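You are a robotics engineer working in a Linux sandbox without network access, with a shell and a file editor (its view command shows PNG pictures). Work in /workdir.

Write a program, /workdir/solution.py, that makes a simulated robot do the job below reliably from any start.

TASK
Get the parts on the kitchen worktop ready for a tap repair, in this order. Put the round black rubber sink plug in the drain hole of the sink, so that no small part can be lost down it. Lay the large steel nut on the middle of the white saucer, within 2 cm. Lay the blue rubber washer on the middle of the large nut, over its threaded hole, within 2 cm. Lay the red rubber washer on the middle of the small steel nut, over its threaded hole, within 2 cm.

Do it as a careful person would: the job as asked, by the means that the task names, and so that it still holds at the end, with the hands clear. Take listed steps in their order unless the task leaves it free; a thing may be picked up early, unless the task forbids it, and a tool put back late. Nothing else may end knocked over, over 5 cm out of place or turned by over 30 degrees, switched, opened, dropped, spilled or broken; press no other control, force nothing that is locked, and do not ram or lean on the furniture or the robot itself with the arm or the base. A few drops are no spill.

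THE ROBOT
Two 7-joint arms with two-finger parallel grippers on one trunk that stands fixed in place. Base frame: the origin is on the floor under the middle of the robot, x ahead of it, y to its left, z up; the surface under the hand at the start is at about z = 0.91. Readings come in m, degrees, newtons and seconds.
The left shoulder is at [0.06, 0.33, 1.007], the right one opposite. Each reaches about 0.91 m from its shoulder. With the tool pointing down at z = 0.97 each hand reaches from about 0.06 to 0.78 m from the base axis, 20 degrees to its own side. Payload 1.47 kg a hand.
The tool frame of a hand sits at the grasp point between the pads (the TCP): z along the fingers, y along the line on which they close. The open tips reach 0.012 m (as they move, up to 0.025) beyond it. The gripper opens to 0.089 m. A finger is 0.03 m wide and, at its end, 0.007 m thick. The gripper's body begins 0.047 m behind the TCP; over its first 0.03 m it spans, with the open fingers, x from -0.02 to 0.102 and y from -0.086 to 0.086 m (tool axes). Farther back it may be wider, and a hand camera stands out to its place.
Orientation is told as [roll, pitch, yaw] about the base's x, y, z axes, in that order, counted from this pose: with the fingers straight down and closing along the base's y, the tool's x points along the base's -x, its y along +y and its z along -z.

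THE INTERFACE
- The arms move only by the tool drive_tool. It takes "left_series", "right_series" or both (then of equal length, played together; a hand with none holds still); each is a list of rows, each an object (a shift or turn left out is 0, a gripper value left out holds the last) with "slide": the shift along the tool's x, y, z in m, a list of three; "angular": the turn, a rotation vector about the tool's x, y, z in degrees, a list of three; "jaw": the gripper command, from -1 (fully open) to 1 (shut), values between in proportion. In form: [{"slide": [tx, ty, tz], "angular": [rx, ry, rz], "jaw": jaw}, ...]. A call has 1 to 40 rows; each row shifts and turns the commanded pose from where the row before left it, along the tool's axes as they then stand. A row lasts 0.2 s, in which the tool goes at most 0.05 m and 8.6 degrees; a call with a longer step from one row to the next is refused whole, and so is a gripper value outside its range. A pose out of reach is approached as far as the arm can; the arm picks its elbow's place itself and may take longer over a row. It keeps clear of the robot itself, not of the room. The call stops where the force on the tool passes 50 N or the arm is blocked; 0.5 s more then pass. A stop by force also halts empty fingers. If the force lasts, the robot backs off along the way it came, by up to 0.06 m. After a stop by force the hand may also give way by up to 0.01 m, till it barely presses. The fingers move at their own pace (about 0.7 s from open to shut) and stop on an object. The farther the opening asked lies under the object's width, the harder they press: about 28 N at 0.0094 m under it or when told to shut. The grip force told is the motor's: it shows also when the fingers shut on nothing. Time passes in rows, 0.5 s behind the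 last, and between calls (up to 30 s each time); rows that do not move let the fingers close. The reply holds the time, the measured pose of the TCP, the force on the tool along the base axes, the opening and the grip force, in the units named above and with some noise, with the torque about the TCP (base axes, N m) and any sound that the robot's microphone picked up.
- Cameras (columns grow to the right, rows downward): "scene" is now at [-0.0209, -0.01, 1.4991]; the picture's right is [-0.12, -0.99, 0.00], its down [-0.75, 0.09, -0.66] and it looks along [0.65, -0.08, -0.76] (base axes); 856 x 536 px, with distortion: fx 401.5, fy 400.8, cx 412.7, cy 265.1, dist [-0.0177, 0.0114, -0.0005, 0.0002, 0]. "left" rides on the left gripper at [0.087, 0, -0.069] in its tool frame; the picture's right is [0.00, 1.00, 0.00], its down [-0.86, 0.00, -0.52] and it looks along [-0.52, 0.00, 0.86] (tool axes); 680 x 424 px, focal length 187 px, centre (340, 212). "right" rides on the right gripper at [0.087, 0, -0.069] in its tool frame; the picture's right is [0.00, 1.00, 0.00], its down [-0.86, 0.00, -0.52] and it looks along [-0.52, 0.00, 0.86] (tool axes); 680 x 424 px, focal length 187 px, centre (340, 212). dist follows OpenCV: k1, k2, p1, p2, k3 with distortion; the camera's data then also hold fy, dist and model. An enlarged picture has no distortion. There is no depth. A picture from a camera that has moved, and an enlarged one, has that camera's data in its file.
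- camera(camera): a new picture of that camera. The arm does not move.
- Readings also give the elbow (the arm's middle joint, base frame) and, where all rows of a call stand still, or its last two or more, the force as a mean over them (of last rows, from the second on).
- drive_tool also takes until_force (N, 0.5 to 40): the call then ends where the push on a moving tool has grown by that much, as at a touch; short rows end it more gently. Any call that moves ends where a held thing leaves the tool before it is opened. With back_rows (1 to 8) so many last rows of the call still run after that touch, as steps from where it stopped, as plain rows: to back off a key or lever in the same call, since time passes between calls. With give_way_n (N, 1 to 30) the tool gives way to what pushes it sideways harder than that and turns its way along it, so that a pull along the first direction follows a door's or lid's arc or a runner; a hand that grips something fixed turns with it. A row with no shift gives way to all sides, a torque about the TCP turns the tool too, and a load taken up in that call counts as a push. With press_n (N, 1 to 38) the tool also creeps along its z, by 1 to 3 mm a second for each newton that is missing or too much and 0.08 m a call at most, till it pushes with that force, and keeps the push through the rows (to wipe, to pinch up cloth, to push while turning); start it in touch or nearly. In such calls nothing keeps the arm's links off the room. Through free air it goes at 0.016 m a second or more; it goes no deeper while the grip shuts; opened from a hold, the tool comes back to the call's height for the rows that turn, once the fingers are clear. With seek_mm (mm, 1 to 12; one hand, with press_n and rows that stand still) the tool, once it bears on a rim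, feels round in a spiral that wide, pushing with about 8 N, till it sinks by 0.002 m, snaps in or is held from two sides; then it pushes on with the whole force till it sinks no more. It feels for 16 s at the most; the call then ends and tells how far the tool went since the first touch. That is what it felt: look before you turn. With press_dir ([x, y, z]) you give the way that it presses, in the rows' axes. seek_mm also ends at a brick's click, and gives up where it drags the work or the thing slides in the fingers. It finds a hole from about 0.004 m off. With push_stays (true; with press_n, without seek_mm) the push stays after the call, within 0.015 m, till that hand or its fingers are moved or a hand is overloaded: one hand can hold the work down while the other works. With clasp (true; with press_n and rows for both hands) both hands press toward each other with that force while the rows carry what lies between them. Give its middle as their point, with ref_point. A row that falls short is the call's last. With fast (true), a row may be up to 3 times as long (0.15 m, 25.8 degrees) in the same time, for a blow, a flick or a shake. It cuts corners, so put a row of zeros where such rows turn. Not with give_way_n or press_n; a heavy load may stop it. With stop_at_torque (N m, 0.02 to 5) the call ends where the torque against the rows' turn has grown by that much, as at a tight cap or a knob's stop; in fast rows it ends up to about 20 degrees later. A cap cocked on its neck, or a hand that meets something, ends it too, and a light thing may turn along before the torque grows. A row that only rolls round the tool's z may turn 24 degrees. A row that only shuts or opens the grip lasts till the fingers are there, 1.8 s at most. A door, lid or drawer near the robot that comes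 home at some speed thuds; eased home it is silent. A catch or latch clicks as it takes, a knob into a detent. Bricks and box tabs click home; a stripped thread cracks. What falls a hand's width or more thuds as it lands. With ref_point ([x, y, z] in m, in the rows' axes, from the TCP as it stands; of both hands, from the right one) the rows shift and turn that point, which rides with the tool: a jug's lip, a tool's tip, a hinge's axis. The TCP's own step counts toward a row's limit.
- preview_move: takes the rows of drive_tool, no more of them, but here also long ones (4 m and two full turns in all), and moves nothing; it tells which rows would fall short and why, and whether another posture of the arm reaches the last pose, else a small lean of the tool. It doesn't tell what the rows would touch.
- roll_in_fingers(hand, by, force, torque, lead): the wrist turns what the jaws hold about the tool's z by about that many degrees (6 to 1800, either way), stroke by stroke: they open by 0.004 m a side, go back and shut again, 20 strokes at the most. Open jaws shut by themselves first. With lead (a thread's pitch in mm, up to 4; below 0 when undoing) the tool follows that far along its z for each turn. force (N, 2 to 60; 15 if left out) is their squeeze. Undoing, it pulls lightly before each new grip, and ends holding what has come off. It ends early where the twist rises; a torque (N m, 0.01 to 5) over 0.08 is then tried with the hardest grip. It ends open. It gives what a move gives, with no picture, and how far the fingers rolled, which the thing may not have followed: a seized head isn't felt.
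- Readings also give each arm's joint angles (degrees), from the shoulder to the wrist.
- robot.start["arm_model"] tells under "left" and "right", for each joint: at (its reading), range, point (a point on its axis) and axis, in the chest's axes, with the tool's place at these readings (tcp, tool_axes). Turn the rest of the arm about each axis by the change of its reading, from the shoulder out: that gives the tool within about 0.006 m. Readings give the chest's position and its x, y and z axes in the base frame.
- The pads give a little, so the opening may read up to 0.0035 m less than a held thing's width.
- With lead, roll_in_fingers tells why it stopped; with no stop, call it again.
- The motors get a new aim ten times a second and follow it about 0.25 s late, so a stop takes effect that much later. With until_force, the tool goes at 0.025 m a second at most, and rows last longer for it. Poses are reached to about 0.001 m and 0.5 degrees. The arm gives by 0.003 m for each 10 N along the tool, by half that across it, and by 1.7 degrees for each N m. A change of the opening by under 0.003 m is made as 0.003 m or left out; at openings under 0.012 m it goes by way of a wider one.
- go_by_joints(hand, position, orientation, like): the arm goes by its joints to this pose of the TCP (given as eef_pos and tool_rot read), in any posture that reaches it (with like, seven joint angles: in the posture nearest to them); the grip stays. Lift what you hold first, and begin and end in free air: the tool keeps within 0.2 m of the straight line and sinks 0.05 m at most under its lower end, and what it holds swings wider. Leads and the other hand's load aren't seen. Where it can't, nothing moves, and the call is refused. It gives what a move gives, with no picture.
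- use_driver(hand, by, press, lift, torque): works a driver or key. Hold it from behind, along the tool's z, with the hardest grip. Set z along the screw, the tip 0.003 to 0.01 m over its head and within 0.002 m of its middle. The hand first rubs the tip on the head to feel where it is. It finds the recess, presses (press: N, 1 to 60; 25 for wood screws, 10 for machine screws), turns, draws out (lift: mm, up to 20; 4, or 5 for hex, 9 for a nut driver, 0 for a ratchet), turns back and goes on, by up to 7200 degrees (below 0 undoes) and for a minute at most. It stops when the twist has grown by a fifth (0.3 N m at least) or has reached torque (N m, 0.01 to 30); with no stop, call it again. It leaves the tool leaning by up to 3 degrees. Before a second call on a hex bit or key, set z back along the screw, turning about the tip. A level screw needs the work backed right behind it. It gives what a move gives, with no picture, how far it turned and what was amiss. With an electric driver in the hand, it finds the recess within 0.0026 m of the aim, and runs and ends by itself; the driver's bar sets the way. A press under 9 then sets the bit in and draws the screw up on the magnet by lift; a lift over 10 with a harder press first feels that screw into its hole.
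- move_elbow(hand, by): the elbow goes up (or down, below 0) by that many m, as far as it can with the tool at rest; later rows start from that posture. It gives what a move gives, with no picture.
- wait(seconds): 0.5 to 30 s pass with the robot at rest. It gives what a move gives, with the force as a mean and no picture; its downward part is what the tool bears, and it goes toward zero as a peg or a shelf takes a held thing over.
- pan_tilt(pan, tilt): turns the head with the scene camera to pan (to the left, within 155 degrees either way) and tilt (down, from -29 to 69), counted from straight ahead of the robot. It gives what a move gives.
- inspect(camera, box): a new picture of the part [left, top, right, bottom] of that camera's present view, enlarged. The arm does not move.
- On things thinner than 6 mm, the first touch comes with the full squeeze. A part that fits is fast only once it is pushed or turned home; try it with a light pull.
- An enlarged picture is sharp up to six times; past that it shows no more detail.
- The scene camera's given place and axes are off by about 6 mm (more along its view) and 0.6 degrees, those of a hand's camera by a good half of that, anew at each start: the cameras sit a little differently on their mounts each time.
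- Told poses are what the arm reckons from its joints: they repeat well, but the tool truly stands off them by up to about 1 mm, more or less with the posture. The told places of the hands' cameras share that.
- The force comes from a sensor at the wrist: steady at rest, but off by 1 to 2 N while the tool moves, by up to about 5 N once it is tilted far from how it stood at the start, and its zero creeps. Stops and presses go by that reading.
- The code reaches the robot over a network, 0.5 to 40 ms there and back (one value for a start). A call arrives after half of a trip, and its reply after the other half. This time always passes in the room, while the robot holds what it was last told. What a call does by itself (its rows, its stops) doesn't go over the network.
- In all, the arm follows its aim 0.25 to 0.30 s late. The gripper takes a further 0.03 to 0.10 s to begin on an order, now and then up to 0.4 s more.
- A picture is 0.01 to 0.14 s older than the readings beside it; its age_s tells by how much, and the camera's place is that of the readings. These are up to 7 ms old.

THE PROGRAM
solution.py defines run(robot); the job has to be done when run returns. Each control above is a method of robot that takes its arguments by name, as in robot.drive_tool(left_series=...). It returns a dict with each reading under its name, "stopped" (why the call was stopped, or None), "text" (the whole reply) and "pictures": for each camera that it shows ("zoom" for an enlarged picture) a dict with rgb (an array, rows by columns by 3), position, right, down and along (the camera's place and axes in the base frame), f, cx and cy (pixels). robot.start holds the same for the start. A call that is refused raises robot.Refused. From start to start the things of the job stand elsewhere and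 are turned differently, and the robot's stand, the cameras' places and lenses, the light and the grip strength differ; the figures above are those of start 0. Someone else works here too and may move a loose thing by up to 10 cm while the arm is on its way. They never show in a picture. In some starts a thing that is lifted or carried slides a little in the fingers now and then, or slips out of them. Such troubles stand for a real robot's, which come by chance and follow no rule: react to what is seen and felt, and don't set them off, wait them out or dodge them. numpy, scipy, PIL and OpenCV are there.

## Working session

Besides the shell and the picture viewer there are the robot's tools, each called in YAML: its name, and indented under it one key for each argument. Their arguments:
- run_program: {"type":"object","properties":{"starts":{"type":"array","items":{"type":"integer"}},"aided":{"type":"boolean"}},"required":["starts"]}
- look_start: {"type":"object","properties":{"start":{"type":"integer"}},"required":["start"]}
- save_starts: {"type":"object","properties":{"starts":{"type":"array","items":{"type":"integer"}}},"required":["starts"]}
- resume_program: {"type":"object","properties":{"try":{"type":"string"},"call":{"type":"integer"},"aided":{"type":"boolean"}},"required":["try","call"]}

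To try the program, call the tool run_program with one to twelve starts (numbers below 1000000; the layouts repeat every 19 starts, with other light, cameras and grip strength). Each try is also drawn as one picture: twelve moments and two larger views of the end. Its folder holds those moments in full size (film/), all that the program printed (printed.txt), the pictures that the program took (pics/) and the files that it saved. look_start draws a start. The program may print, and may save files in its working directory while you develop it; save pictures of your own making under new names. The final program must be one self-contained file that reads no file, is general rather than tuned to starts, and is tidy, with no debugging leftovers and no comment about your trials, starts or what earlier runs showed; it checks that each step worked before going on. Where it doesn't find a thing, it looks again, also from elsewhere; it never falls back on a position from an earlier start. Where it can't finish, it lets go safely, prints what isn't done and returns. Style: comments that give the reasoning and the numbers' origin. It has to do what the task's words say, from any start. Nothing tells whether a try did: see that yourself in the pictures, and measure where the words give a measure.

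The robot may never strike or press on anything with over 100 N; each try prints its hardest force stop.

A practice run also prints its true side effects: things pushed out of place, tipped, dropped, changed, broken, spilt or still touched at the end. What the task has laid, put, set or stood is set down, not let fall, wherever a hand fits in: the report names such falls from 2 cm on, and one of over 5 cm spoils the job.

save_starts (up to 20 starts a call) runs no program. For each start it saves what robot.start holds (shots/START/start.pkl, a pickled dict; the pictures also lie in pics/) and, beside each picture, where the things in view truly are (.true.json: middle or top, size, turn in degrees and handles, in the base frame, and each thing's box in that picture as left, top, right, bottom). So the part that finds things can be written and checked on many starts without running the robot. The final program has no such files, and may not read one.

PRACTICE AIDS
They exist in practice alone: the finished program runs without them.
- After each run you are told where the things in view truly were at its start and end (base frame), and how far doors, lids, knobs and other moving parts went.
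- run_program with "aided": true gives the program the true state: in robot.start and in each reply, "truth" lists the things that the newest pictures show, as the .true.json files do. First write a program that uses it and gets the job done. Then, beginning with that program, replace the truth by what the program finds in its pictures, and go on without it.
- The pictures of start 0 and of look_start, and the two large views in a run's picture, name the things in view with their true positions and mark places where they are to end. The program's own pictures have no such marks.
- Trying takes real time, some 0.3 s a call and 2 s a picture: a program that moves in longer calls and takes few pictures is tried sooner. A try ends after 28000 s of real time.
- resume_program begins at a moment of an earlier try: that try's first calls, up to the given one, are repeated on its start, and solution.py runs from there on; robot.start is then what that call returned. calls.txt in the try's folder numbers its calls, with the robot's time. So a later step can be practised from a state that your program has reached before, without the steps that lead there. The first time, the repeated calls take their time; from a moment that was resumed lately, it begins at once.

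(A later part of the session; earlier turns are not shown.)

```bash
cd /workdir && wc -l src/*.py && cat src/00_head.py src/10_room.py src/20_arm.py
```

```text
   53 src/00_head.py
  116 src/10_room.py
  278 src/20_arm.py
  164 src/30_hand.py
  158 src/40_things.py
  197 src/50_vision.py
  563 src/60_job.py
 1529 total
"""Get the parts on the kitchen worktop ready for a tap repair.

The sink plug goes in the drain, the large nut on the saucer, the blue washer on the large nut and
the red washer on the small nut, in this order.

The head camera finds the sink, which places a model of the fitted kitchen. Every move is planned
against that model. A loose thing is looked for with the head and the hand cameras, and looked at
again from just above it before the fingers go down, since someone may have moved it. Heights are
felt, not trusted. A step counts as done only when a picture shows the thing in its place.

Lengths are in metres and angles in radians. A pose is [x, y, z, heading, tilt, roll] of the
TCP. The hand's camera is on the side that the heading points to, a positive tilt swings the
fingertips that way, and a positive roll swings them to the left of it.
"""
from collections import Counter, namedtuple
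from contextlib import contextmanager, suppress
from dataclasses import dataclass, field, replace
from functools import partial
from itertools import islice

import cv2
import numpy as np
from scipy import ndimage
from scipy.spatial.distance import cdist
from scipy.spatial.transform import Rotation

HANDS = ("left", "right")
UP = np.array([0.0, 0.0, 1.0])
DEG = np.pi / 180
RANDOM = np.random.default_rng(0)


class Setback(Exception):
    """A step did not work; the message says why."""


class NoWay(Setback):
    """No way to the goal was found, and nothing has moved."""


class NotFound(Setback):
    """A search has come to nothing."""


@contextmanager
def reported():
    """Print a setback and go on."""
    try:
        yield
    except Setback as why:
        print(f"Setback: {why}.")


# --------------------------------------------------------------------------------------------------
# The kitchen. Sizes were triangulated from pictures; x and y count from the middle of the drain,
# z from the floor. The robot stands square to the worktop, so only the drain's place is unknown.
# --------------------------------------------------------------------------------------------------

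WORKTOP_Z, SHEET_Z, BASIN_Z = 0.910, 0.912, 0.767
FRONT_EDGE, BACK_WALL = -0.295, 0.31
WORKTOP = (FRONT_EDGE, BACK_WALL, -1.355, 0.295)    # x from, to, y from, to
SHEET = (-0.21, 0.25, -0.505, 0.22)                 # the sink's steel sheet
BASIN = (-0.165, 0.165, -0.177, 0.18)

FIXTURE_BOXES = (                               # lowest corner, highest corner
    ((BACK_WALL, -3, 0), (3, 3, 3)),
    ((-3, 0.285, 0), (3, 3, 3)),                # left wall
    ((-0.85, 0.225, 0.6), (-0.42, 3, 1.45)),    # towels on it
    ((-0.34, -3, 0), (3, -1.31, 3)),            # tall cupboard with its handles
    ((-0.09, -3, 1.38), (3, 3, 3)),             # wall cupboards with their handles
    ((-0.34, -3, 0), (-0.29, 3, 0.87)),         # handles under the worktop
    ((0.296, -0.468, 1.03), (3, -0.378, 1.12)),  # socket
    ((-0.017, 0.226, 0), (0.131, 3, 0.942)),    # sponge
)
FIXTURE_RODS = (                                # radius, corners of the middle line
    (0.023, (0.124, -0.319, 0.9), (0.124, -0.319, 1.062)),                          # tap
    (0.013, (0.135, -0.319, 1.062), (0.03, -0.319, 1.072)),                         # lever
    (0.014, (0.115, -0.3, 1.016), (0.024, -0.098, 1.051), (0.024, -0.1, 1.035)),    # spout
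    (0.014, (0.106, -0.277, 1.02), (0.106, -0.277, 0.955), (0.091, -0.248, 0.955),  # cloth on it
     (0.091, -0.248, 1.025), (0.077, -0.219, 1.03), (0.077, -0.219, 0.955),
     (0.062, -0.19, 0.955), (0.062, -0.19, 1.035)),
    (0.02, (0.28, -0.423, 1.075), (0.3, -0.423, 1.075)),                            # mains plug
    (0.007, (0.27, -0.423, 1.075), (0.245, -0.423, 1.066), (0.228, -0.424, 1.035),  # its cord
     (0.238, -0.43, 0.975), (0.255, -0.47, 0.925), (0.245, -0.56, 0.915), (0.165, -0.895, 0.915)),
    (0.088, (0.135, -0.98, 0.9), (0.135, -0.98, 1.09)),                             # kettle
    (0.03, (0.159, -1.094, 0.95), (0.159, -1.094, 1.14)),                           # its handle
    (0.02, (0.055, -1.052, 0.948), (0.1, -1.01, 0.948)),                            # its switch
    (0.036, (0.19, 0.255, 0.9), (0.19, 0.255, 1.15)),                               # two bottles
    (0.03, (0.273, 0.229, 0.9), (0.273, 0.229, 1.12)),
)


def inset(xy, rectangle):
    """How far points lie inside a rectangle (negative outside)."""
    x0, x1, y0, y1 = rectangle
    x, y = xy[..., 0], xy[..., 1]
    return np.minimum(np.minimum(x - x0, x1 - x), np.minimum(y - y0, y1 - y))


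def from_box(points, low, high):
    beyond = np.maximum(low - points, points - high)
    return np.linalg.norm(np.maximum(beyond, 0), axis=-1) + np.minimum(beyond.max(-1), 0)


def from_line(points, a, b):
    along = np.subtract(b, a)
    share = np.clip((points - a) @ along / (along @ along), 0, 1)
    return np.linalg.norm(points - a - share[..., None] * along, axis=-1)


class Field:
    """A distance function tabulated on a grid, so that whole paths are quickly checked."""

    def __init__(self, distance, low, high, cell):
        self.low, self.cell = np.array(low), cell
        axes = [np.arange(a, b + cell, cell) for a, b in zip(low, high)]
        grid = np.stack(np.meshgrid(*axes, indexing="ij"), -1)
        self.table = distance(grid.reshape(-1, 3)).reshape(grid.shape[:3]).astype(np.float32)

    def __call__(self, points):
        index = np.moveaxis((points - self.low) / self.cell, -1, 0)
        return ndimage.map_coordinates(self.table, index, order=1, mode="nearest")


class Kitchen:
    """Distances from points in the base frame to the furniture."""

    def __init__(self):
        self.origin = np.zeros(3)               # on the floor under the drain
        self.surveyed = False                   # whether a close look has borne that out
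        self.field = Field(self.tabulate, (-0.9, -1.4, 0.72), (0.34, 0.32, 1.5), 0.0125)

    @staticmethod
    def tabulate(points):
        distance = np.min([from_box(points, *box) for box in FIXTURE_BOXES], axis=0)
        for radius, *corners in FIXTURE_RODS:
            for a, b in zip(corners, corners[1:]):
                distance = np.minimum(distance, from_line(points, a, b) - radius)
        return distance

    def from_fixtures(self, points):
        return self.field(points - self.origin)

    def from_counter(self, points):
        """Distance to the worktop and to the walls and floor of the basin."""
        local = points - self.origin
        aside = np.maximum(inset(local, BASIN), FRONT_EDGE - local[..., 0])
        above = local[..., 2] - SHEET_Z
        rim = np.where((aside > 0) & (above > 0), np.hypot(aside, above), np.maximum(aside, above))
        return np.minimum(rim, local[..., 2] - BASIN_Z)

    def surface(self, xy):
        """Height of the counter or of the basin's floor at these places."""
        local = xy[..., :2] - self.origin[:2]
        return np.select([inset(local, BASIN) > 0, inset(local, SHEET) > 0], [BASIN_Z, SHEET_Z], WORKTOP_Z)

    def fall(self, points):
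        """How far a thing that slipped at these points might fall; near the front edge, to the floor."""
        local = points - self.origin
        ground = np.where(inset(local, BASIN) > -0.02, BASIN_Z, WORKTOP_Z)
        return local[..., 2] - ground * np.clip((local[..., 0] - FRONT_EDGE) / 0.06, 0, 1)

    def share_in_sight(self, eyes, point):
        """For each eye, how much of a plug's breadth round the point no furniture hides."""
        rim = point + 0.02 * np.array([(1, 0, 0.4), (-1, 0, 0.4), (0, 1, 0.4), (0, -1, 0.4), (0, 0, 1)])
        rays = np.linspace(rim[:, None], eyes, 30)
        return (np.minimum(self.from_fixtures(rays), self.from_counter(rays)).min(0) > 0.002).mean(0)


# --------------------------------------------------------------------------------------------------
# The robot's body, as balls. Shapes were measured from its outline in pictures.
# --------------------------------------------------------------------------------------------------

FULL_OPENING = 0.089
FINGER_WIDTH, FINGER_TIP = 0.03, 0.007
CAMERA_IN_TOOL = np.array([0.087, 0.0, -0.069])
CAMERA_SQUINT = 31 * DEG                        # by which the hand's camera looks at the fingers
HEAD_AND_MAST = (0.09, (-0.102, 0, 0.7), (-0.102, 0, 1.45), (-0.03, 0, 1.5))

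LINK_RODS = (                                   # left arm: joint (from 0) that carries it, radius, line
    (1, 0.058, (0, -0.06, 0), (0, -0.06, 0.1), (0, 0, 0.11), (0, 0, 0.24)),
    (2, 0.052, (0, 0, -0.05), (0.052, -0.015, 0), (0.052, 0.07, 0)),
    (3, 0.05, (0, 0.07, 0), (-0.078, 0.05, 0.09), (-0.078, 0, 0.12), (-0.078, 0, 0.2)),
    (4, 0.04, (0, 0, -0.15), (0, 0.055, -0.07), (0, 0.055, 0)),
    (5, 0.04, (0, 0.03, 0), (0, -0.015, 0), (-0.076, 0, 0), (-0.076, 0, 0.08)),
)
HAND_RODS = (                                   # in the tool's axes: radius, line
    (0.042, (0, 0, -0.17), (0, 0, -0.13)),                                  # flange
    (0.035, (0, -0.02, -0.105), (0, 0.02, -0.105)),                         # body
    (0.026, (0, -0.029, -0.07), (0, 0.029, -0.07)),
    (0.014, (0, -0.05, -0.145), (0, 0.05, -0.145)),                         # connectors
    (0.02, (-0.04, 0, -0.082), (-0.04, 0, -0.102)),                         # box on the back
    (0.011, (0.04, 0, -0.112), (0.078, 0, -0.085)),                         # camera bracket
    (0.021, (0.088, 0, -0.072), (0.088, 0, -0.073)),                        # camera
)


def tip_length(opening):
    """How far the fingertips stand out beyond the TCP, felt on the worktop at these openings."""
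    return np.interp(opening, (0, 0.008, 0.027, 0.036, 0.045, 0.058, 0.071, 0.089),
                     (0.0243, 0.0251, 0.025, 0.0245, 0.0234, 0.0214, 0.0186, 0.0123))


def balls_along(radius, *corners):
    """Rows of [x, y, z, radius] that lie close enough together to fill a bent rod."""
    centres = [corners[0]]
    for a, b in zip(corners, corners[1:]):
        count = int(np.linalg.norm(np.subtract(b, a)) / max(radius, 0.014)) + 1
        centres.extend(np.linspace(a, b, count + 1)[1:])
    return np.column_stack([centres, np.full(len(centres), radius)])


def finger_balls(opening):
    """A finger thickens from its tip up to the knee of its linkage."""
    tip, balls = tip_length(opening), []
    for side in (-1, 1):
        for radius, x, (y0, z0), (y1, z1) in ((0.008, -0.008, (0.002, 0.008), (0.011, 0.035)),
                                              (0.008, 0.008, (0.002, 0.008), (0.011, 0.035)),
                                              (0.016, 0.0, (0.01, 0.048), (0.03, 0.072))):
            balls.append(balls_along(radius, (x, side * (opening / 2 + y0), tip - z0),
                                     (x, side * (opening / 2 + y1), tip - z1)))
    return np.vstack(balls)


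def tool_axes(poses):
    """The tool's x, y and z axes, as columns."""
    (ch, ct, cr), (sh, st, sr) = (np.moveaxis(f(poses[..., 3:]), -1, 0) for f in (np.cos, np.sin))
    ahead = np.stack([ch, sh, 0 * ch], -1)
    left = np.stack([-sh * cr, ch * cr, sr], -1)
    up = np.stack([sh * sr, -ch * sr, cr], -1)
    ct, st = ct[..., None], st[..., None]
    return np.stack([ct * ahead + st * up, -left, st * ahead - ct * up], -1)


def as_poses(positions, axes):
    x, y, z = np.moveaxis(axes, (-1, -2), (0, 1))
    angles = np.arctan2(y[0], -y[1]), np.arctan2(x[2], -z[2]), -np.arcsin(y[2])
    return np.concatenate([positions, np.stack(angles, -1)], -1)


def shifted(poses, shift):
    poses = np.array(poses, float)
    poses[..., :3] += shift
    return poses


def between(start, end):
    """The step from pose to pose, with the heading turning the shorter way."""
    step = end - start
    step[..., 3] = (step[..., 3] + np.pi) % (2 * np.pi) - np.pi
    return step


def stride(step):
    """Size of a step between poses: a radian of turn moves the wrist by about 0.2 m."""
    return np.linalg.norm(step * (1, 1, 1, 0.2, 0.2, 0.2), axis=-1)


class Arm:
    """Kinematics of one arm, for many postures at once."""

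    def __init__(self, model, chest, side):
        # Turn the given joints back, from the wrist inward, to get the arm at zero readings.
        points = np.vstack([model["point"], model["tcp"]]) + chest
        axes = np.vstack([model["axis"], model["tool_axes"]]).astype(float)
        axes /= np.linalg.norm(axes, axis=1, keepdims=True)
        for joint in range(6, -1, -1):
            undo = Rotation.from_rotvec(-axes[joint] * model["at"][joint] * DEG)
            points[joint + 1:] = undo.apply(points[joint + 1:] - points[joint]) + points[joint]
            axes[joint + 1:] = undo.apply(axes[joint + 1:])
        self.points, self.axes, self.tool = points, axes[:7], axes[7:].T
        self.shoulder, self.side = points[1], side
        self.skew = np.cross(np.eye(3), self.axes[:, None])
        self.limits = np.array(model["range"]) * DEG
        self.limits[3, 0] = 28 * DEG            # the elbow is straight at 23 degrees
        self.limits[5] = (-88 * DEG, 135 * DEG)  # folded further, the hand meets the forearm
        self.links = [(joint, balls_along(*rod) * (1, side, 1, 1)) for joint, *rod in LINK_RODS]
        self.hand = np.vstack([balls_along(*rod) for rod in HAND_RODS])

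    def frames(self, joints):
        """Origins and axes of the seven links and of the tool, for rows of joint angles."""
        angle = joints[..., None, None]
        turns = np.eye(3) + np.sin(angle) * self.skew + (1 - np.cos(angle)) * (self.skew @ self.skew)
        origins, axes = [np.tile(self.points[0], (len(joints), 1))], [turns[:, 0]]
        for joint in range(1, 8):
            origins.append(origins[-1] + axes[-1] @ (self.points[joint] - self.points[joint - 1]))
            axes.append(axes[-1] @ (turns[:, joint] if joint < 7 else self.tool))
        return np.stack(origins, 1), np.stack(axes, 1)

    def follow(self, joints, paths):
        """Postures along paths (count, steps, 6), and how far the tool stays behind each pose.

        drive_tool takes the least joint motion that follows its rows, and so does this.
        """
        joints = np.broadcast_to(joints, (len(paths), 7))
        postures, misses = [], []
        for poses in paths.swapaxes(0, 1):
            for _ in range(2):
                origins, axes = self.frames(joints)
                hinges = (axes[:, :7] @ self.axes[..., None])[..., 0]
                jacobian = np.concatenate([np.cross(hinges, origins[:, 7:] - origins[:, :7]),
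                                           0.3 * hinges], 2)
                twist = np.cross(axes[:, 7], tool_axes(poses), axis=1).sum(2) / 2
                error = np.hstack([poses[:, :3] - origins[:, 7], 0.3 * twist])
                damped = jacobian.swapaxes(1, 2) @ jacobian + 1e-4 * np.eye(6)
                change = (jacobian @ np.linalg.solve(damped, error[..., None]))[..., 0]
                joints = joints + np.clip(change, -0.3, 0.3)
            postures.append(joints)
            misses.append(np.linalg.norm(error, axis=1))
        return np.stack(postures, 1), np.stack(misses, 1)

    def balls(self, joints, fingers):
        """Centres (postures, balls, 3), radii, and the part each ball is of: 0 arm, 1 hand, 2 finger."""
        origins, axes = self.frames(joints)
        groups = self.links + [(7, self.hand), (7, fingers)]
        centres = [origins[:, None, i] + balls[:, :3] @ axes[:, i].swapaxes(1, 2) for i, balls in groups]
        parts = np.repeat([0] * len(self.links) + [1, 2], [len(balls) for _, balls in groups])
        return np.concatenate(centres, 1), np.concatenate([balls[:, 3] for _, balls in groups]), parts


# --------------------------------------------------------------------------------------------------
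# Planning
# --------------------------------------------------------------------------------------------------

LEAST_ROOM = 0.008      # covers the error of the kitchen's model and of its place
TIGHT_ROOM = 0.002      # has to do for a grasp that cannot be had with more; the hand feels its way
AMPLE_ROOM = 0.035      # more than this is not worth a detour
ARM_MARGIN = 0.01       # extra for the links, whose touch the wrist's sensor would not feel
SELF_MARGIN = 0.03      # extra toward the robot's own body, where it stops short by itself
TRAVEL_HEIGHT = 0.026   # extra under travelling fingers: so high is the tallest loose thing


def subdivide(corners, step):
    """Poses along straight legs between corners (count, corners, 6), at most a step apart."""
    legs = [corners[:, :1]]
    for a, b in zip(corners.swapaxes(0, 1), corners.swapaxes(0, 1)[1:]):
        share = np.linspace(0, 1, int(stride(b - a).max() / step) + 2)[1:, None]
        legs.append(a[:, None] + share * (b - a)[:, None])
    return np.concatenate(legs, 1)


class Planner:
    """Finds ways for one arm from where it stands."""

    def __init__(self, kitchen, arm, joints, pose, fingers, other_arm=()):
        self.kitchen, self.arm, self.joints, self.pose, self.fingers = kitchen, arm, joints, pose, fingers
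        body = np.array([*balls_along(*HEAD_AND_MAST), *other_arm])
        self.from_body = Field(lambda points: (cdist(points, body[:, :3]) - body[:, 3]).min(1),
                               (-0.4, -1, 0.7), (0.95, 1.2, 1.6), 0.04)

    def room(self, postures, misses, travelling=True):
        """Least clearance in each posture; being out of reach or near a joint's end counts too."""
        joints = postures.reshape(-1, 7)
        centres, radii, parts = self.arm.balls(joints, self.fingers)
        counter = self.kitchen.from_counter(centres) - radii
        # The counter's height is well known, so a little more than the travel height is ample.
        counter[:, parts == 2] = 3 * (counter[:, parts == 2] - TRAVEL_HEIGHT) if travelling else np.inf
        furniture = np.minimum(self.kitchen.from_fixtures(centres) - radii, counter)
        distance = np.minimum(furniture - ARM_MARGIN * (parts == 0),
                              self.from_body(centres) - radii - SELF_MARGIN)
        own_shoulder = np.linalg.norm(centres[:, parts > 0] - self.arm.shoulder, axis=2).min(1) - 0.14
        slack = np.minimum(joints - self.arm.limits[:, 0], self.arm.limits[:, 1] - joints).min(1)
        # Twisted past a right angle, the upper arm tends to roll over into a posture with little range.
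        twist = 0.012 + 0.04 * np.maximum(100 * DEG - np.abs(joints[:, 2]), 0)
        room = np.min([distance.min(1), own_shoulder, 0.1 * slack, twist,
                       AMPLE_ROOM * (1.5 - misses.ravel() / 0.004)], axis=0)
        return np.minimum(room, AMPLE_ROOM).reshape(misses.shape)

    def unwound(self, poses):
        """The poses with headings that keep the last joint nearest to the middle of its range."""
        def bearing(pose):
            return np.arctan2(pose[..., 1] - self.arm.shoulder[1], pose[..., 0] - self.arm.shoulder[0])
        middle = self.pose[3] - self.arm.side * self.joints[6] + bearing(poses) - bearing(self.pose)
        poses = np.array(poses)
        poses[..., 3] += 2 * np.pi * np.round((middle - poses[..., 3]) / (2 * np.pi))
        return poses

    def rate(self, options):
        """Least room of each option (count, poses, 6): a pose to travel to and the approach from it."""
        options = self.unwound(options)
        way = np.linspace(self.pose, options[:, 0], 16, axis=1)
        postures, misses = self.arm.follow(self.joints, np.concatenate([way, options], 1))
        postures, misses = postures[:, 16:], misses[:, 16:]
        return np.minimum(self.room(postures[:, :1], misses[:, :1])[:, 0],
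                          self.room(postures, misses, travelling=False).min(1))

    def route(self, option, way_in, fall):
        """Corners of a clear way to an option, or None. With a load, fall tells where a slip would be bad.

        Corners are drawn at random round a first guess, and drawn again round the best of them.
        The guesses are the straight line and, out of a tight place, the way that led into it.
        """
        def judge(corners, step):
            paths = subdivide(corners, step)
            postures, misses = self.arm.follow(self.joints, paths)
            room = self.room(postures, misses)
            # The elbow's place at the goal depends on the way there, so the approach is checked with it.
            approach = self.arm.follow(postures[:, -1], np.tile(option, (len(paths), 1, 1)))
            last = self.room(*approach, travelling=False).min(1)
            # A way may start or end in a tighter place than is allowed, provided that it gets no tighter.
            least = np.minimum(room[:, 0], np.maximum(room[:, -1], TIGHT_ROOM)) - 0.001
            breach = (np.maximum(np.minimum(LEAST_ROOM, least) - room.min(1), 0)
                      + np.maximum(min(LEAST_ROOM, promised - 0.001) - last, 0))
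            risk = 30 * np.minimum(fall(paths[:, 1:, :3]), 0.4) if fall else 0
            pinch = (1 - room[:, 1:] / AMPLE_ROOM) ** 2
            cost = (stride(np.diff(paths, axis=1)) * (1 + 12 * pinch + risk)).sum(1) + 300 * breach
            return cost, breach, paths, room

        option, promised = self.unwound(option), self.rate(option[None])[0]
        goal = option[0]
        direct = np.array([[self.pose, goal]])
        _, (breach,), (path,), (room,) = judge(direct, 0.01)
        falls = fall(path[:, :3]) if fall else np.zeros(2)
        if (breach == 0 and room.min() > min(*room[[0, -1]], 0.025) - 0.002
                and falls.max() < falls[[0, -1]].max() + 0.02):
            return direct[0]
        guesses = [(np.linspace(self.pose, goal, 4), 1.0), (np.linspace(self.pose, goal, 5), 1.5)]
        if way_in is not None:
            back = self.unwound(way_in[-2::-1][:3])
            guesses.insert(1, (np.vstack([self.pose, back, (back[-1] + goal) / 2, goal]), 0.4))
        for mean, spread in guesses:
            scatter = np.zeros_like(mean)
            scatter[1:-1] = spread * np.array([0.08, 0.08, 0.05, 0.5, 0.25, 0.08])
            best = mean[None]
            for _ in range(10):
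                # Each corner is drawn with a spread of its own, so that a good one may stay put.
                draws = RANDOM.normal(mean, scatter * RANDOM.uniform(0, 1.6, (60, len(mean), 1)))
                corners = np.concatenate([best, draws])
                best = corners[np.argsort(judge(corners, 0.03)[0])[:8]]
                mean, scatter = best.mean(0), 0.5 * scatter + 0.5 * best.std(0)
            cost, breach, _, _ = judge(best, 0.008)
            if breach[cost.argmin()] == 0:
                return best[cost.argmin()]
        return None

    def legs(self, corners):
        """The end and the least room of each leg; none turns by so much that its way is in doubt."""
        path = subdivide(corners[None], 0.008)[0]
        room = self.room(*self.arm.follow(self.joints, path[None]))[0]
        first = 0
        for index in range(1, len(path)):
            at_corner = np.isclose(path[index], corners[1:]).all(1).any()
            if at_corner or abs(path[index, 3] - path[first, 3]) > 150 * DEG:
                yield path[index], room[first:index + 1].min()
                first = index
```

```bash
cd /workdir && cat src/30_hand.py src/40_things.py
```

```text
# --------------------------------------------------------------------------------------------------
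# Moving a hand
# --------------------------------------------------------------------------------------------------

TOOL_AT_REST = np.diag([-1.0, 1.0, -1.0])       # the tool's axes at roll, pitch and yaw zero
BRISK, GENTLE, CREEP = 0.028, 0.01, 0.003       # strides of a row; 0.03 is the longest turn allowed
TOUCH = 2.5                                     # N, just over the force sensor's error in motion
BUMP = 10                                       # N, over its error with the tool tilted far as well
CAREFUL_ROOM = 0.02                             # with less room, a leg goes slowly and feels for a bump


class Hand:
    """One arm and its gripper. The readings are shared with the other hand and kept up to date."""

    def __init__(self, robot, readings, name, kitchen):
        self.robot, self.readings, self.name, self.kitchen = robot, readings, name, kitchen
        self.side = 1 if name == "left" else -1
        self.arm = Arm(readings["arm_model"][name], readings["chest position"], self.side)
        self.other = None
        self.aim = self.pose                    # the commanded pose, from which rows count
        self.way_in = None                      # the corners of its last long way
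        self.parked = False
        self.asked = FULL_OPENING
        self.camera_error = np.zeros(3)
        self.camera_fit = 0.2                   # how well the fingers bore that out; chance gives 0.1
        self.load = np.zeros((0, 4))            # balls round a held thing, in the tool's axes

    def reading(self, what):
        return np.array(self.readings[f"{self.name}_{what}"], float)

    @property
    def position(self):
        return self.reading("eef_pos")

    @property
    def axes(self):
        return Rotation.from_euler("xyz", self.reading("tool_rot") * DEG).as_matrix() @ TOOL_AT_REST

    @property
    def eye(self):
        return self.position + self.axes @ CAMERA_IN_TOOL

    @property
    def pose(self):
        return as_poses(self.position, self.axes)

    @property
    def joints(self):
        return self.reading("joint angles") * DEG

    @property
    def opening(self):
        return float(self.reading("width"))

    @property
    def holding(self):
        """Empty fingers reach the opening that was asked; the least squeeze used is 0.004."""
        return self.opening > self.asked + 0.0015

    def balls(self):
        centres, radii, _ = self.arm.balls(self.joints[None], finger_balls(self.opening))
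        return np.column_stack([centres[0], radii])

    def planner(self, opening=None, alone=False):
        fingers = np.vstack([finger_balls(opening or self.opening), self.load])
        return Planner(self.kitchen, self.arm, self.joints, self.pose, fingers,
                       () if alone else self.other.balls())

    def drive(self, rows, **options):
        """Play the rows, 40 to a call, and return why they were stopped, or None."""
        self.parked = False
        for first in range(0, len(rows), 40):
            try:
                reply = self.robot.drive_tool(**{f"{self.name}_series": rows[first:first + 40]}, **options)
            except self.robot.Refused as why:
                return f"refused: {why}"
            self.readings.update(reply)
            if reply["stopped"]:
                return reply["stopped"]
        return None

    def set_opening(self, opening):
        if opening != self.asked:
            self.asked = opening
            self.drive([{"jaw": 1 - 2 * opening / FULL_OPENING}])

    def glide(self, goal, step, **options):
        """Go straight to a pose, turning the shorter way, and return why it stopped, or None."""
        start = goal - between(self.aim, goal)
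        poses = subdivide(np.array([[start, goal]]), step)[0]
        axes = tool_axes(poses)
        slides = np.einsum("nij,ni->nj", axes[:-1], np.diff(poses[:, :3], axis=0))
        turns = Rotation.from_matrix(axes[:-1].swapaxes(1, 2) @ axes[1:]).as_rotvec() / DEG
        rows = []
        for slide, turn in zip(slides, turns):
            parts = int(np.linalg.norm(turn) / 8.5) + 1
            rows += parts * [{"slide": (slide / parts).tolist(), "angular": (turn / parts).tolist()}]
        stopped = self.drive(rows, **options)
        # After a stop the robot counts from the place on the line that the tool got to.
        line = np.linspace(start, goal, 400)
        self.aim = line[stride(between(line, self.pose)).argmin() if stopped else -1]
        return stopped

    def go(self, goal, careful=True):
        """Go straight to a pose through free air; back off and complain if something is in the way."""
        start, held = self.aim, self.holding
        stopped = self.glide(goal, GENTLE, until_force=BUMP) if careful else self.glide(goal, BRISK)
        if stopped and not (held and not self.holding):
            back = between(self.aim, start)
            self.glide(self.aim + back * min(1, 0.02 / (stride(back) + 1e-6)), GENTLE)
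        # Taking over a share of a small miss keeps the rows' rounding from adding up.
        miss = between(self.aim, self.pose)
        self.aim = self.aim + miss * (0.3 if stride(miss) < 0.004 else 1)
        if held and not self.holding:
            raise Setback("it slipped out of the fingers")
        if stopped:
            raise Setback(f"the {self.name} hand was stopped on its way")
        if stride(miss) > 0.01:
            raise Setback(f"the {self.name} hand fell short of its aim")

    def feel_down(self, depth, force=TOUCH):
        """Sink by up to this depth, and tell whether something was touched."""
        return self.glide(shifted(self.aim, -depth * UP), CREEP, until_force=force) is not None

    def travel(self, options, merits, fall=None):
        """Go to the first pose of the best option that a way leads to, and return its index."""
        planner = self.planner()
        merits = np.array(merits, float)
        for _ in range(4):
            if merits.max() == -np.inf:
                break
            best = merits.argmax()
            corners = planner.route(options[best], self.way_in, fall)
            if corners is not None:
                if stride(corners[-1] - corners[0]) > 0.08:
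                    self.way_in = corners
                for corner, room in planner.legs(corners):
                    self.go(corner, careful=room < CAREFUL_ROOM or not self.kitchen.surveyed)
                return best
            # Options much like this one would be shut off in the same way.
            goals = planner.unwound(options[:, 0])
            merits[stride(goals - goals[best]) < 0.08] = -np.inf
        raise NoWay(f"no clear way for the {self.name} hand")

    def park(self):
        """Draw the hand back to its own side, with the wrist unwound and the elbow up."""
        if self.parked:
            return
        options = np.array([[[x, self.side * y, z, turn * DEG, 0, 0]] for x in (0.22, 0.28, 0.34)
                            for y in (0.12, 0.2, 0.28, 0.36, 0.44, 0.52) for z in (1.02, 1.1)
                            for turn in range(-120, 121, 40)])
        room = self.planner().rate(options)
        aside = self.side * options[:, 0, 1] - options[:, 0, 0]
        self.travel(options, merit(room, 0.02 * aside - 0.002 * np.abs(options[:, 0, 3])))
        if abs(self.joints[2]) < 90 * DEG:
            self.readings.update(self.robot.move_elbow(hand=self.name, by=0.1))
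        self.parked = True


def merit(room, liking, least=LEAST_ROOM):
    """Rank options by their room plus a liking, in metres of room that it is worth."""
    return np.where(room >= least, room + liking, -np.inf)


# --------------------------------------------------------------------------------------------------
# The loose things and how they are held. Sizes were measured in enlarged pictures.
# --------------------------------------------------------------------------------------------------

@dataclass(frozen=True)
class Grasp:
    width: float        # of the part between the fingers
    opening: float      # of the fingers on their way down
    squeeze: float      # how much under the width they are asked to shut: 8 N on rubber, 28 N on steel
    ledge: float        # height of what the open fingertips come down on
    gap: float          # by which the fingertips rise again; off a thin ring they would ride over it
    slant: float        # by how much the edge of a tilted fingertip may rise where it holds
    tilts: range        # degrees
    tilt_cost: float    # metres of room that a radian less of tilt is worth
    rolls: tuple = (0,)
    shares: tuple = (0,)    # places along the pads, from -1 to 1


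@dataclass(frozen=True)
class Kind:
    name: str
    radius: float
    height: float
    outlines: tuple     # the level outlines by which it is known: distance from its axis, height
    colour: str
    least_fit: float    # between the fit that it has in pictures and that of other shapes of its colour
    sides: int = 0      # 0 if it is round
    top: tuple = ()     # where other things may lie on it: distances from its axis, heights there
    leans: tuple = (0, 0)   # degrees between which it may lean after a fall
    grasp: Grasp = None


@dataclass
class Sighting:
    foot: np.ndarray    # the middle of its underside
    turn: float = 0.0   # heading that a flat of a nut faces
    size: float = 1.0   # over 1 if it looks larger, and so is nearer, than was supposed
    fit: float = 1.0    # share of its outlines that the picture bore out
    lean: np.ndarray = field(default_factory=partial(np.zeros, 3))      # a rotation vector, from level

    @property
    def axes(self):
        return Rotation.from_rotvec(self.lean).as_matrix()

    @property
    def tilt(self):
        return np.linalg.norm(self.lean)


# The plug is taken by its knob, which allows the steep tilts that get under and behind the tap.
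PLUG = Kind("sink plug", 0.027, 0.026, ((0.026, 0.005), (0.0076, 0.0245)), "black", 0.4, leans=(0, 25),
            grasp=Grasp(0.015, 0.028, 0.009, 0.007, 0, 0.008, range(-35, 66, 10), 0.004, (-25, 0, 25)))
# On its back it rests on knob and rim, leaning by 46 degrees, and is taken across the disc.
TIPPED_PLUG = Kind("tipped plug", 0.027, 0.005, ((0.0255, 0.005),), "black", 0.5, leans=(38, 55),
                   grasp=Grasp(0.053, 0.07, 0.007, -0.015, 0, 0.003, range(20, 81, 10), -0.05))
LARGE_NUT = Kind("large nut", 0.0145, 0.013, ((0.0126, 0.0125), (0.006, 0.0125)), "steel", 0.4, sides=6,
                 top=((0, 0.0135), (0.013, 0.013)), leans=(0, 35),
                 grasp=Grasp(0.025, 0.041, 0.009, 0, 0.004, 0.004, range(-30, 31, 10), 0.08))
SMALL_NUT = Kind("small nut", 0.009, 0.008, ((0.008, 0.0075), (0.0036, 0.0075)), "steel", 0.52, sides=6,
                 top=((0, 0.0085), (0.008, 0.008)))
RING_GRASP = partial(Grasp, squeeze=0.0036, ledge=0, gap=0, slant=0.0015, tilts=range(-32, 33, 8),
                     tilt_cost=0.08, shares=(-0.6, 0, 0.6))
BLUE_WASHER = Kind("blue washer", 0.0175, 0.003, ((0.0175, 0.002), (0.0069, 0.002)), "blue", 0.3,
                   leans=(0, 48), grasp=RING_GRASP(0.0342, 0.048))
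RED_WASHER = Kind("red washer", 0.012, 0.003, ((0.0118, 0.002), (0.0046, 0.002)), "red", 0.3,
                  leans=(0, 48), grasp=RING_GRASP(0.0228, 0.037))
SAUCER = Kind("saucer", 0.06, 0.018, ((0.0585, 0.0145), (0.0343, 0.0045)), "white", 0.3,
              top=((0.029, 0.06), (0.0045, 0.018)))
DRAIN = Kind("drain", 0.035, 0.0, ((0.0343, 0.0), (0.0207, 0.0)), "steel", 0.35, top=((0.035,), (0.0,)))
# The key tag is no part of the job, but the fingers must miss it.
KEY_TAG = Kind("key tag", 0.016, 0.003, ((0.0155, 0.002),), "green", 0.5)

LOOSE = (PLUG, SAUCER, LARGE_NUT, SMALL_NUT, BLUE_WASHER, RED_WASHER, KEY_TAG)

# A thing, where it goes, and how far off the middle it may lie. That is less than the task's 0.02,
# so that the plug covers the whole hole and the washers lie firmly over the threads.
Step = namedtuple("Step", "kind target tolerance")
STEPS = (Step(PLUG, DRAIN, 0.005), Step(LARGE_NUT, SAUCER, 0.01),
         Step(BLUE_WASHER, LARGE_NUT, 0.008), Step(RED_WASHER, SMALL_NUT, 0.006))

FEEL = 0.008            # the last stretch, which is made straight down and by touch
HOVER = 0.036           # from here the hand's camera has the thing in the middle of its picture
HEADINGS = np.arange(0, 360, 15)


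def all_stances(headings, tilts, rolls=(0,), shares=(0,)):
    """Ways to hold a thing: rows of heading, tilt, roll, and where along the pads it sits (-1 to 1)."""
    return np.stack(np.meshgrid(headings, tilts, rolls, shares), -1).reshape(-1, 4) * (DEG, DEG, DEG, 1)


def upright(tilt):
    """The axis of a held thing, in the tool's axes; the pads square it up, whatever the roll."""
    return np.stack([np.sin(tilt), 0 * tilt, -np.cos(tilt)], -1)


def foot_in_tool(kind, stances):
    """Where the foot of a well-held thing is, in the tool's axes.

    A tilted fingertip has one corner lowest; the thing has to be near enough to that corner
    for the pad to reach down its side. Of two rolled fingers, one comes down before the other.
    """
    grasp, (_, tilt, roll, share) = kind.grasp, stances.T
    way, rise = np.where(tilt < 0, -1, 1), np.abs(np.tan(tilt)) + 1e-6
    first, last = -grasp.slant * rise, np.minimum(FINGER_WIDTH * np.cos(tilt), grasp.slant / rise)
    ahead = (way * (first + last) + share * (last - first)) / 2
    below = grasp.ledge + grasp.gap + (grasp.opening / 2 + FINGER_TIP) * np.abs(np.sin(roll))
    return np.stack([ahead * np.cos(tilt) - below * np.sin(tilt) - way * FINGER_WIDTH / 2, 0 * tilt,
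                     ahead * np.sin(tilt) + below * np.cos(tilt) + tip_length(grasp.width)], -1)


def approaches(kind, place, stances, held=None):
    """For each stance: the pose to hover at, halfway, where feeling begins, and with the thing in place."""
    empty = held is None
    held = foot_in_tool(kind, stances) if empty else held
    axes = place.axes @ tool_axes(np.insert(stances[:, :3], [0, 0, 0], 0, axis=1))
    gripped = 0.75 * kind.height                # the height at which rolled fingers straddle it
    middle = np.einsum("nij,nj->ni", axes, held + gripped * upright(stances[:, 1]))
    poses = as_poses(place.foot + gripped * place.axes[:, 2] - middle, axes)
    # Back out along the fingers, but rise enough to travel even when they lie nearly flat.
    back = -HOVER * axes[..., 2]
    back[:, 2] = np.maximum(back[:, 2], 0.024)
    hover = shifted(poses, 0.005 * UP + back)
    # A held thing may have slid down in the fingers, so feeling begins higher with one.
    near = shifted(poses, (1 if empty else 2) * FEEL * UP)
    return np.stack([hover, (hover + near) / 2, near, poses], 1)


def squared(kind, sighting, stances):
    """The stances turned by as little as it takes for the pads to meet two flats of a nut."""
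    stances = np.array(stances)
    if kind.sides:
        pitch = 2 * np.pi / kind.sides
        stances[..., 0] -= (stances[..., 0] - sighting.turn) % pitch - pitch / 2
    return stances


def fingertips(poses, grasp):
    """Points (poses, points, 3) that the fingertips sweep as they close."""
    points = np.array([(x * FINGER_WIDTH / 2, side * y, tip_length(grasp.width)) for x in (-1, 0, 1)
                       for side in (-1, 1) for y in (grasp.width / 2, grasp.opening / 2 + FINGER_TIP)])
    return poses[:, None, :3] + points @ tool_axes(poses).swapaxes(1, 2)


def finger_room(poses, opening, neighbours):
    """Room between the fingertips and (kind, sighting) pairs; those are seen closely, so it counts triple."""
    axes = tool_axes(poses)
    tips = poses[:, :3] + tip_length(opening) * axes[..., 2]
    room = np.full(len(poses), AMPLE_ROOM)
    for kind, sighting in neighbours:
        offset = (sighting.foot - tips) * (1, 1, 0)
        across = np.abs((offset * axes[..., 1]).sum(1))
        along = np.sqrt(np.maximum((offset ** 2).sum(1) - across ** 2, 0))
        outer = opening / 2 + FINGER_TIP + 0.4 * kind.height
        distance = np.hypot(np.maximum(along - FINGER_WIDTH / 2, 0), np.maximum(across - outer, 0))
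        room = np.minimum(room, LEAST_ROOM + 3 * (distance - kind.radius))
    return room
```

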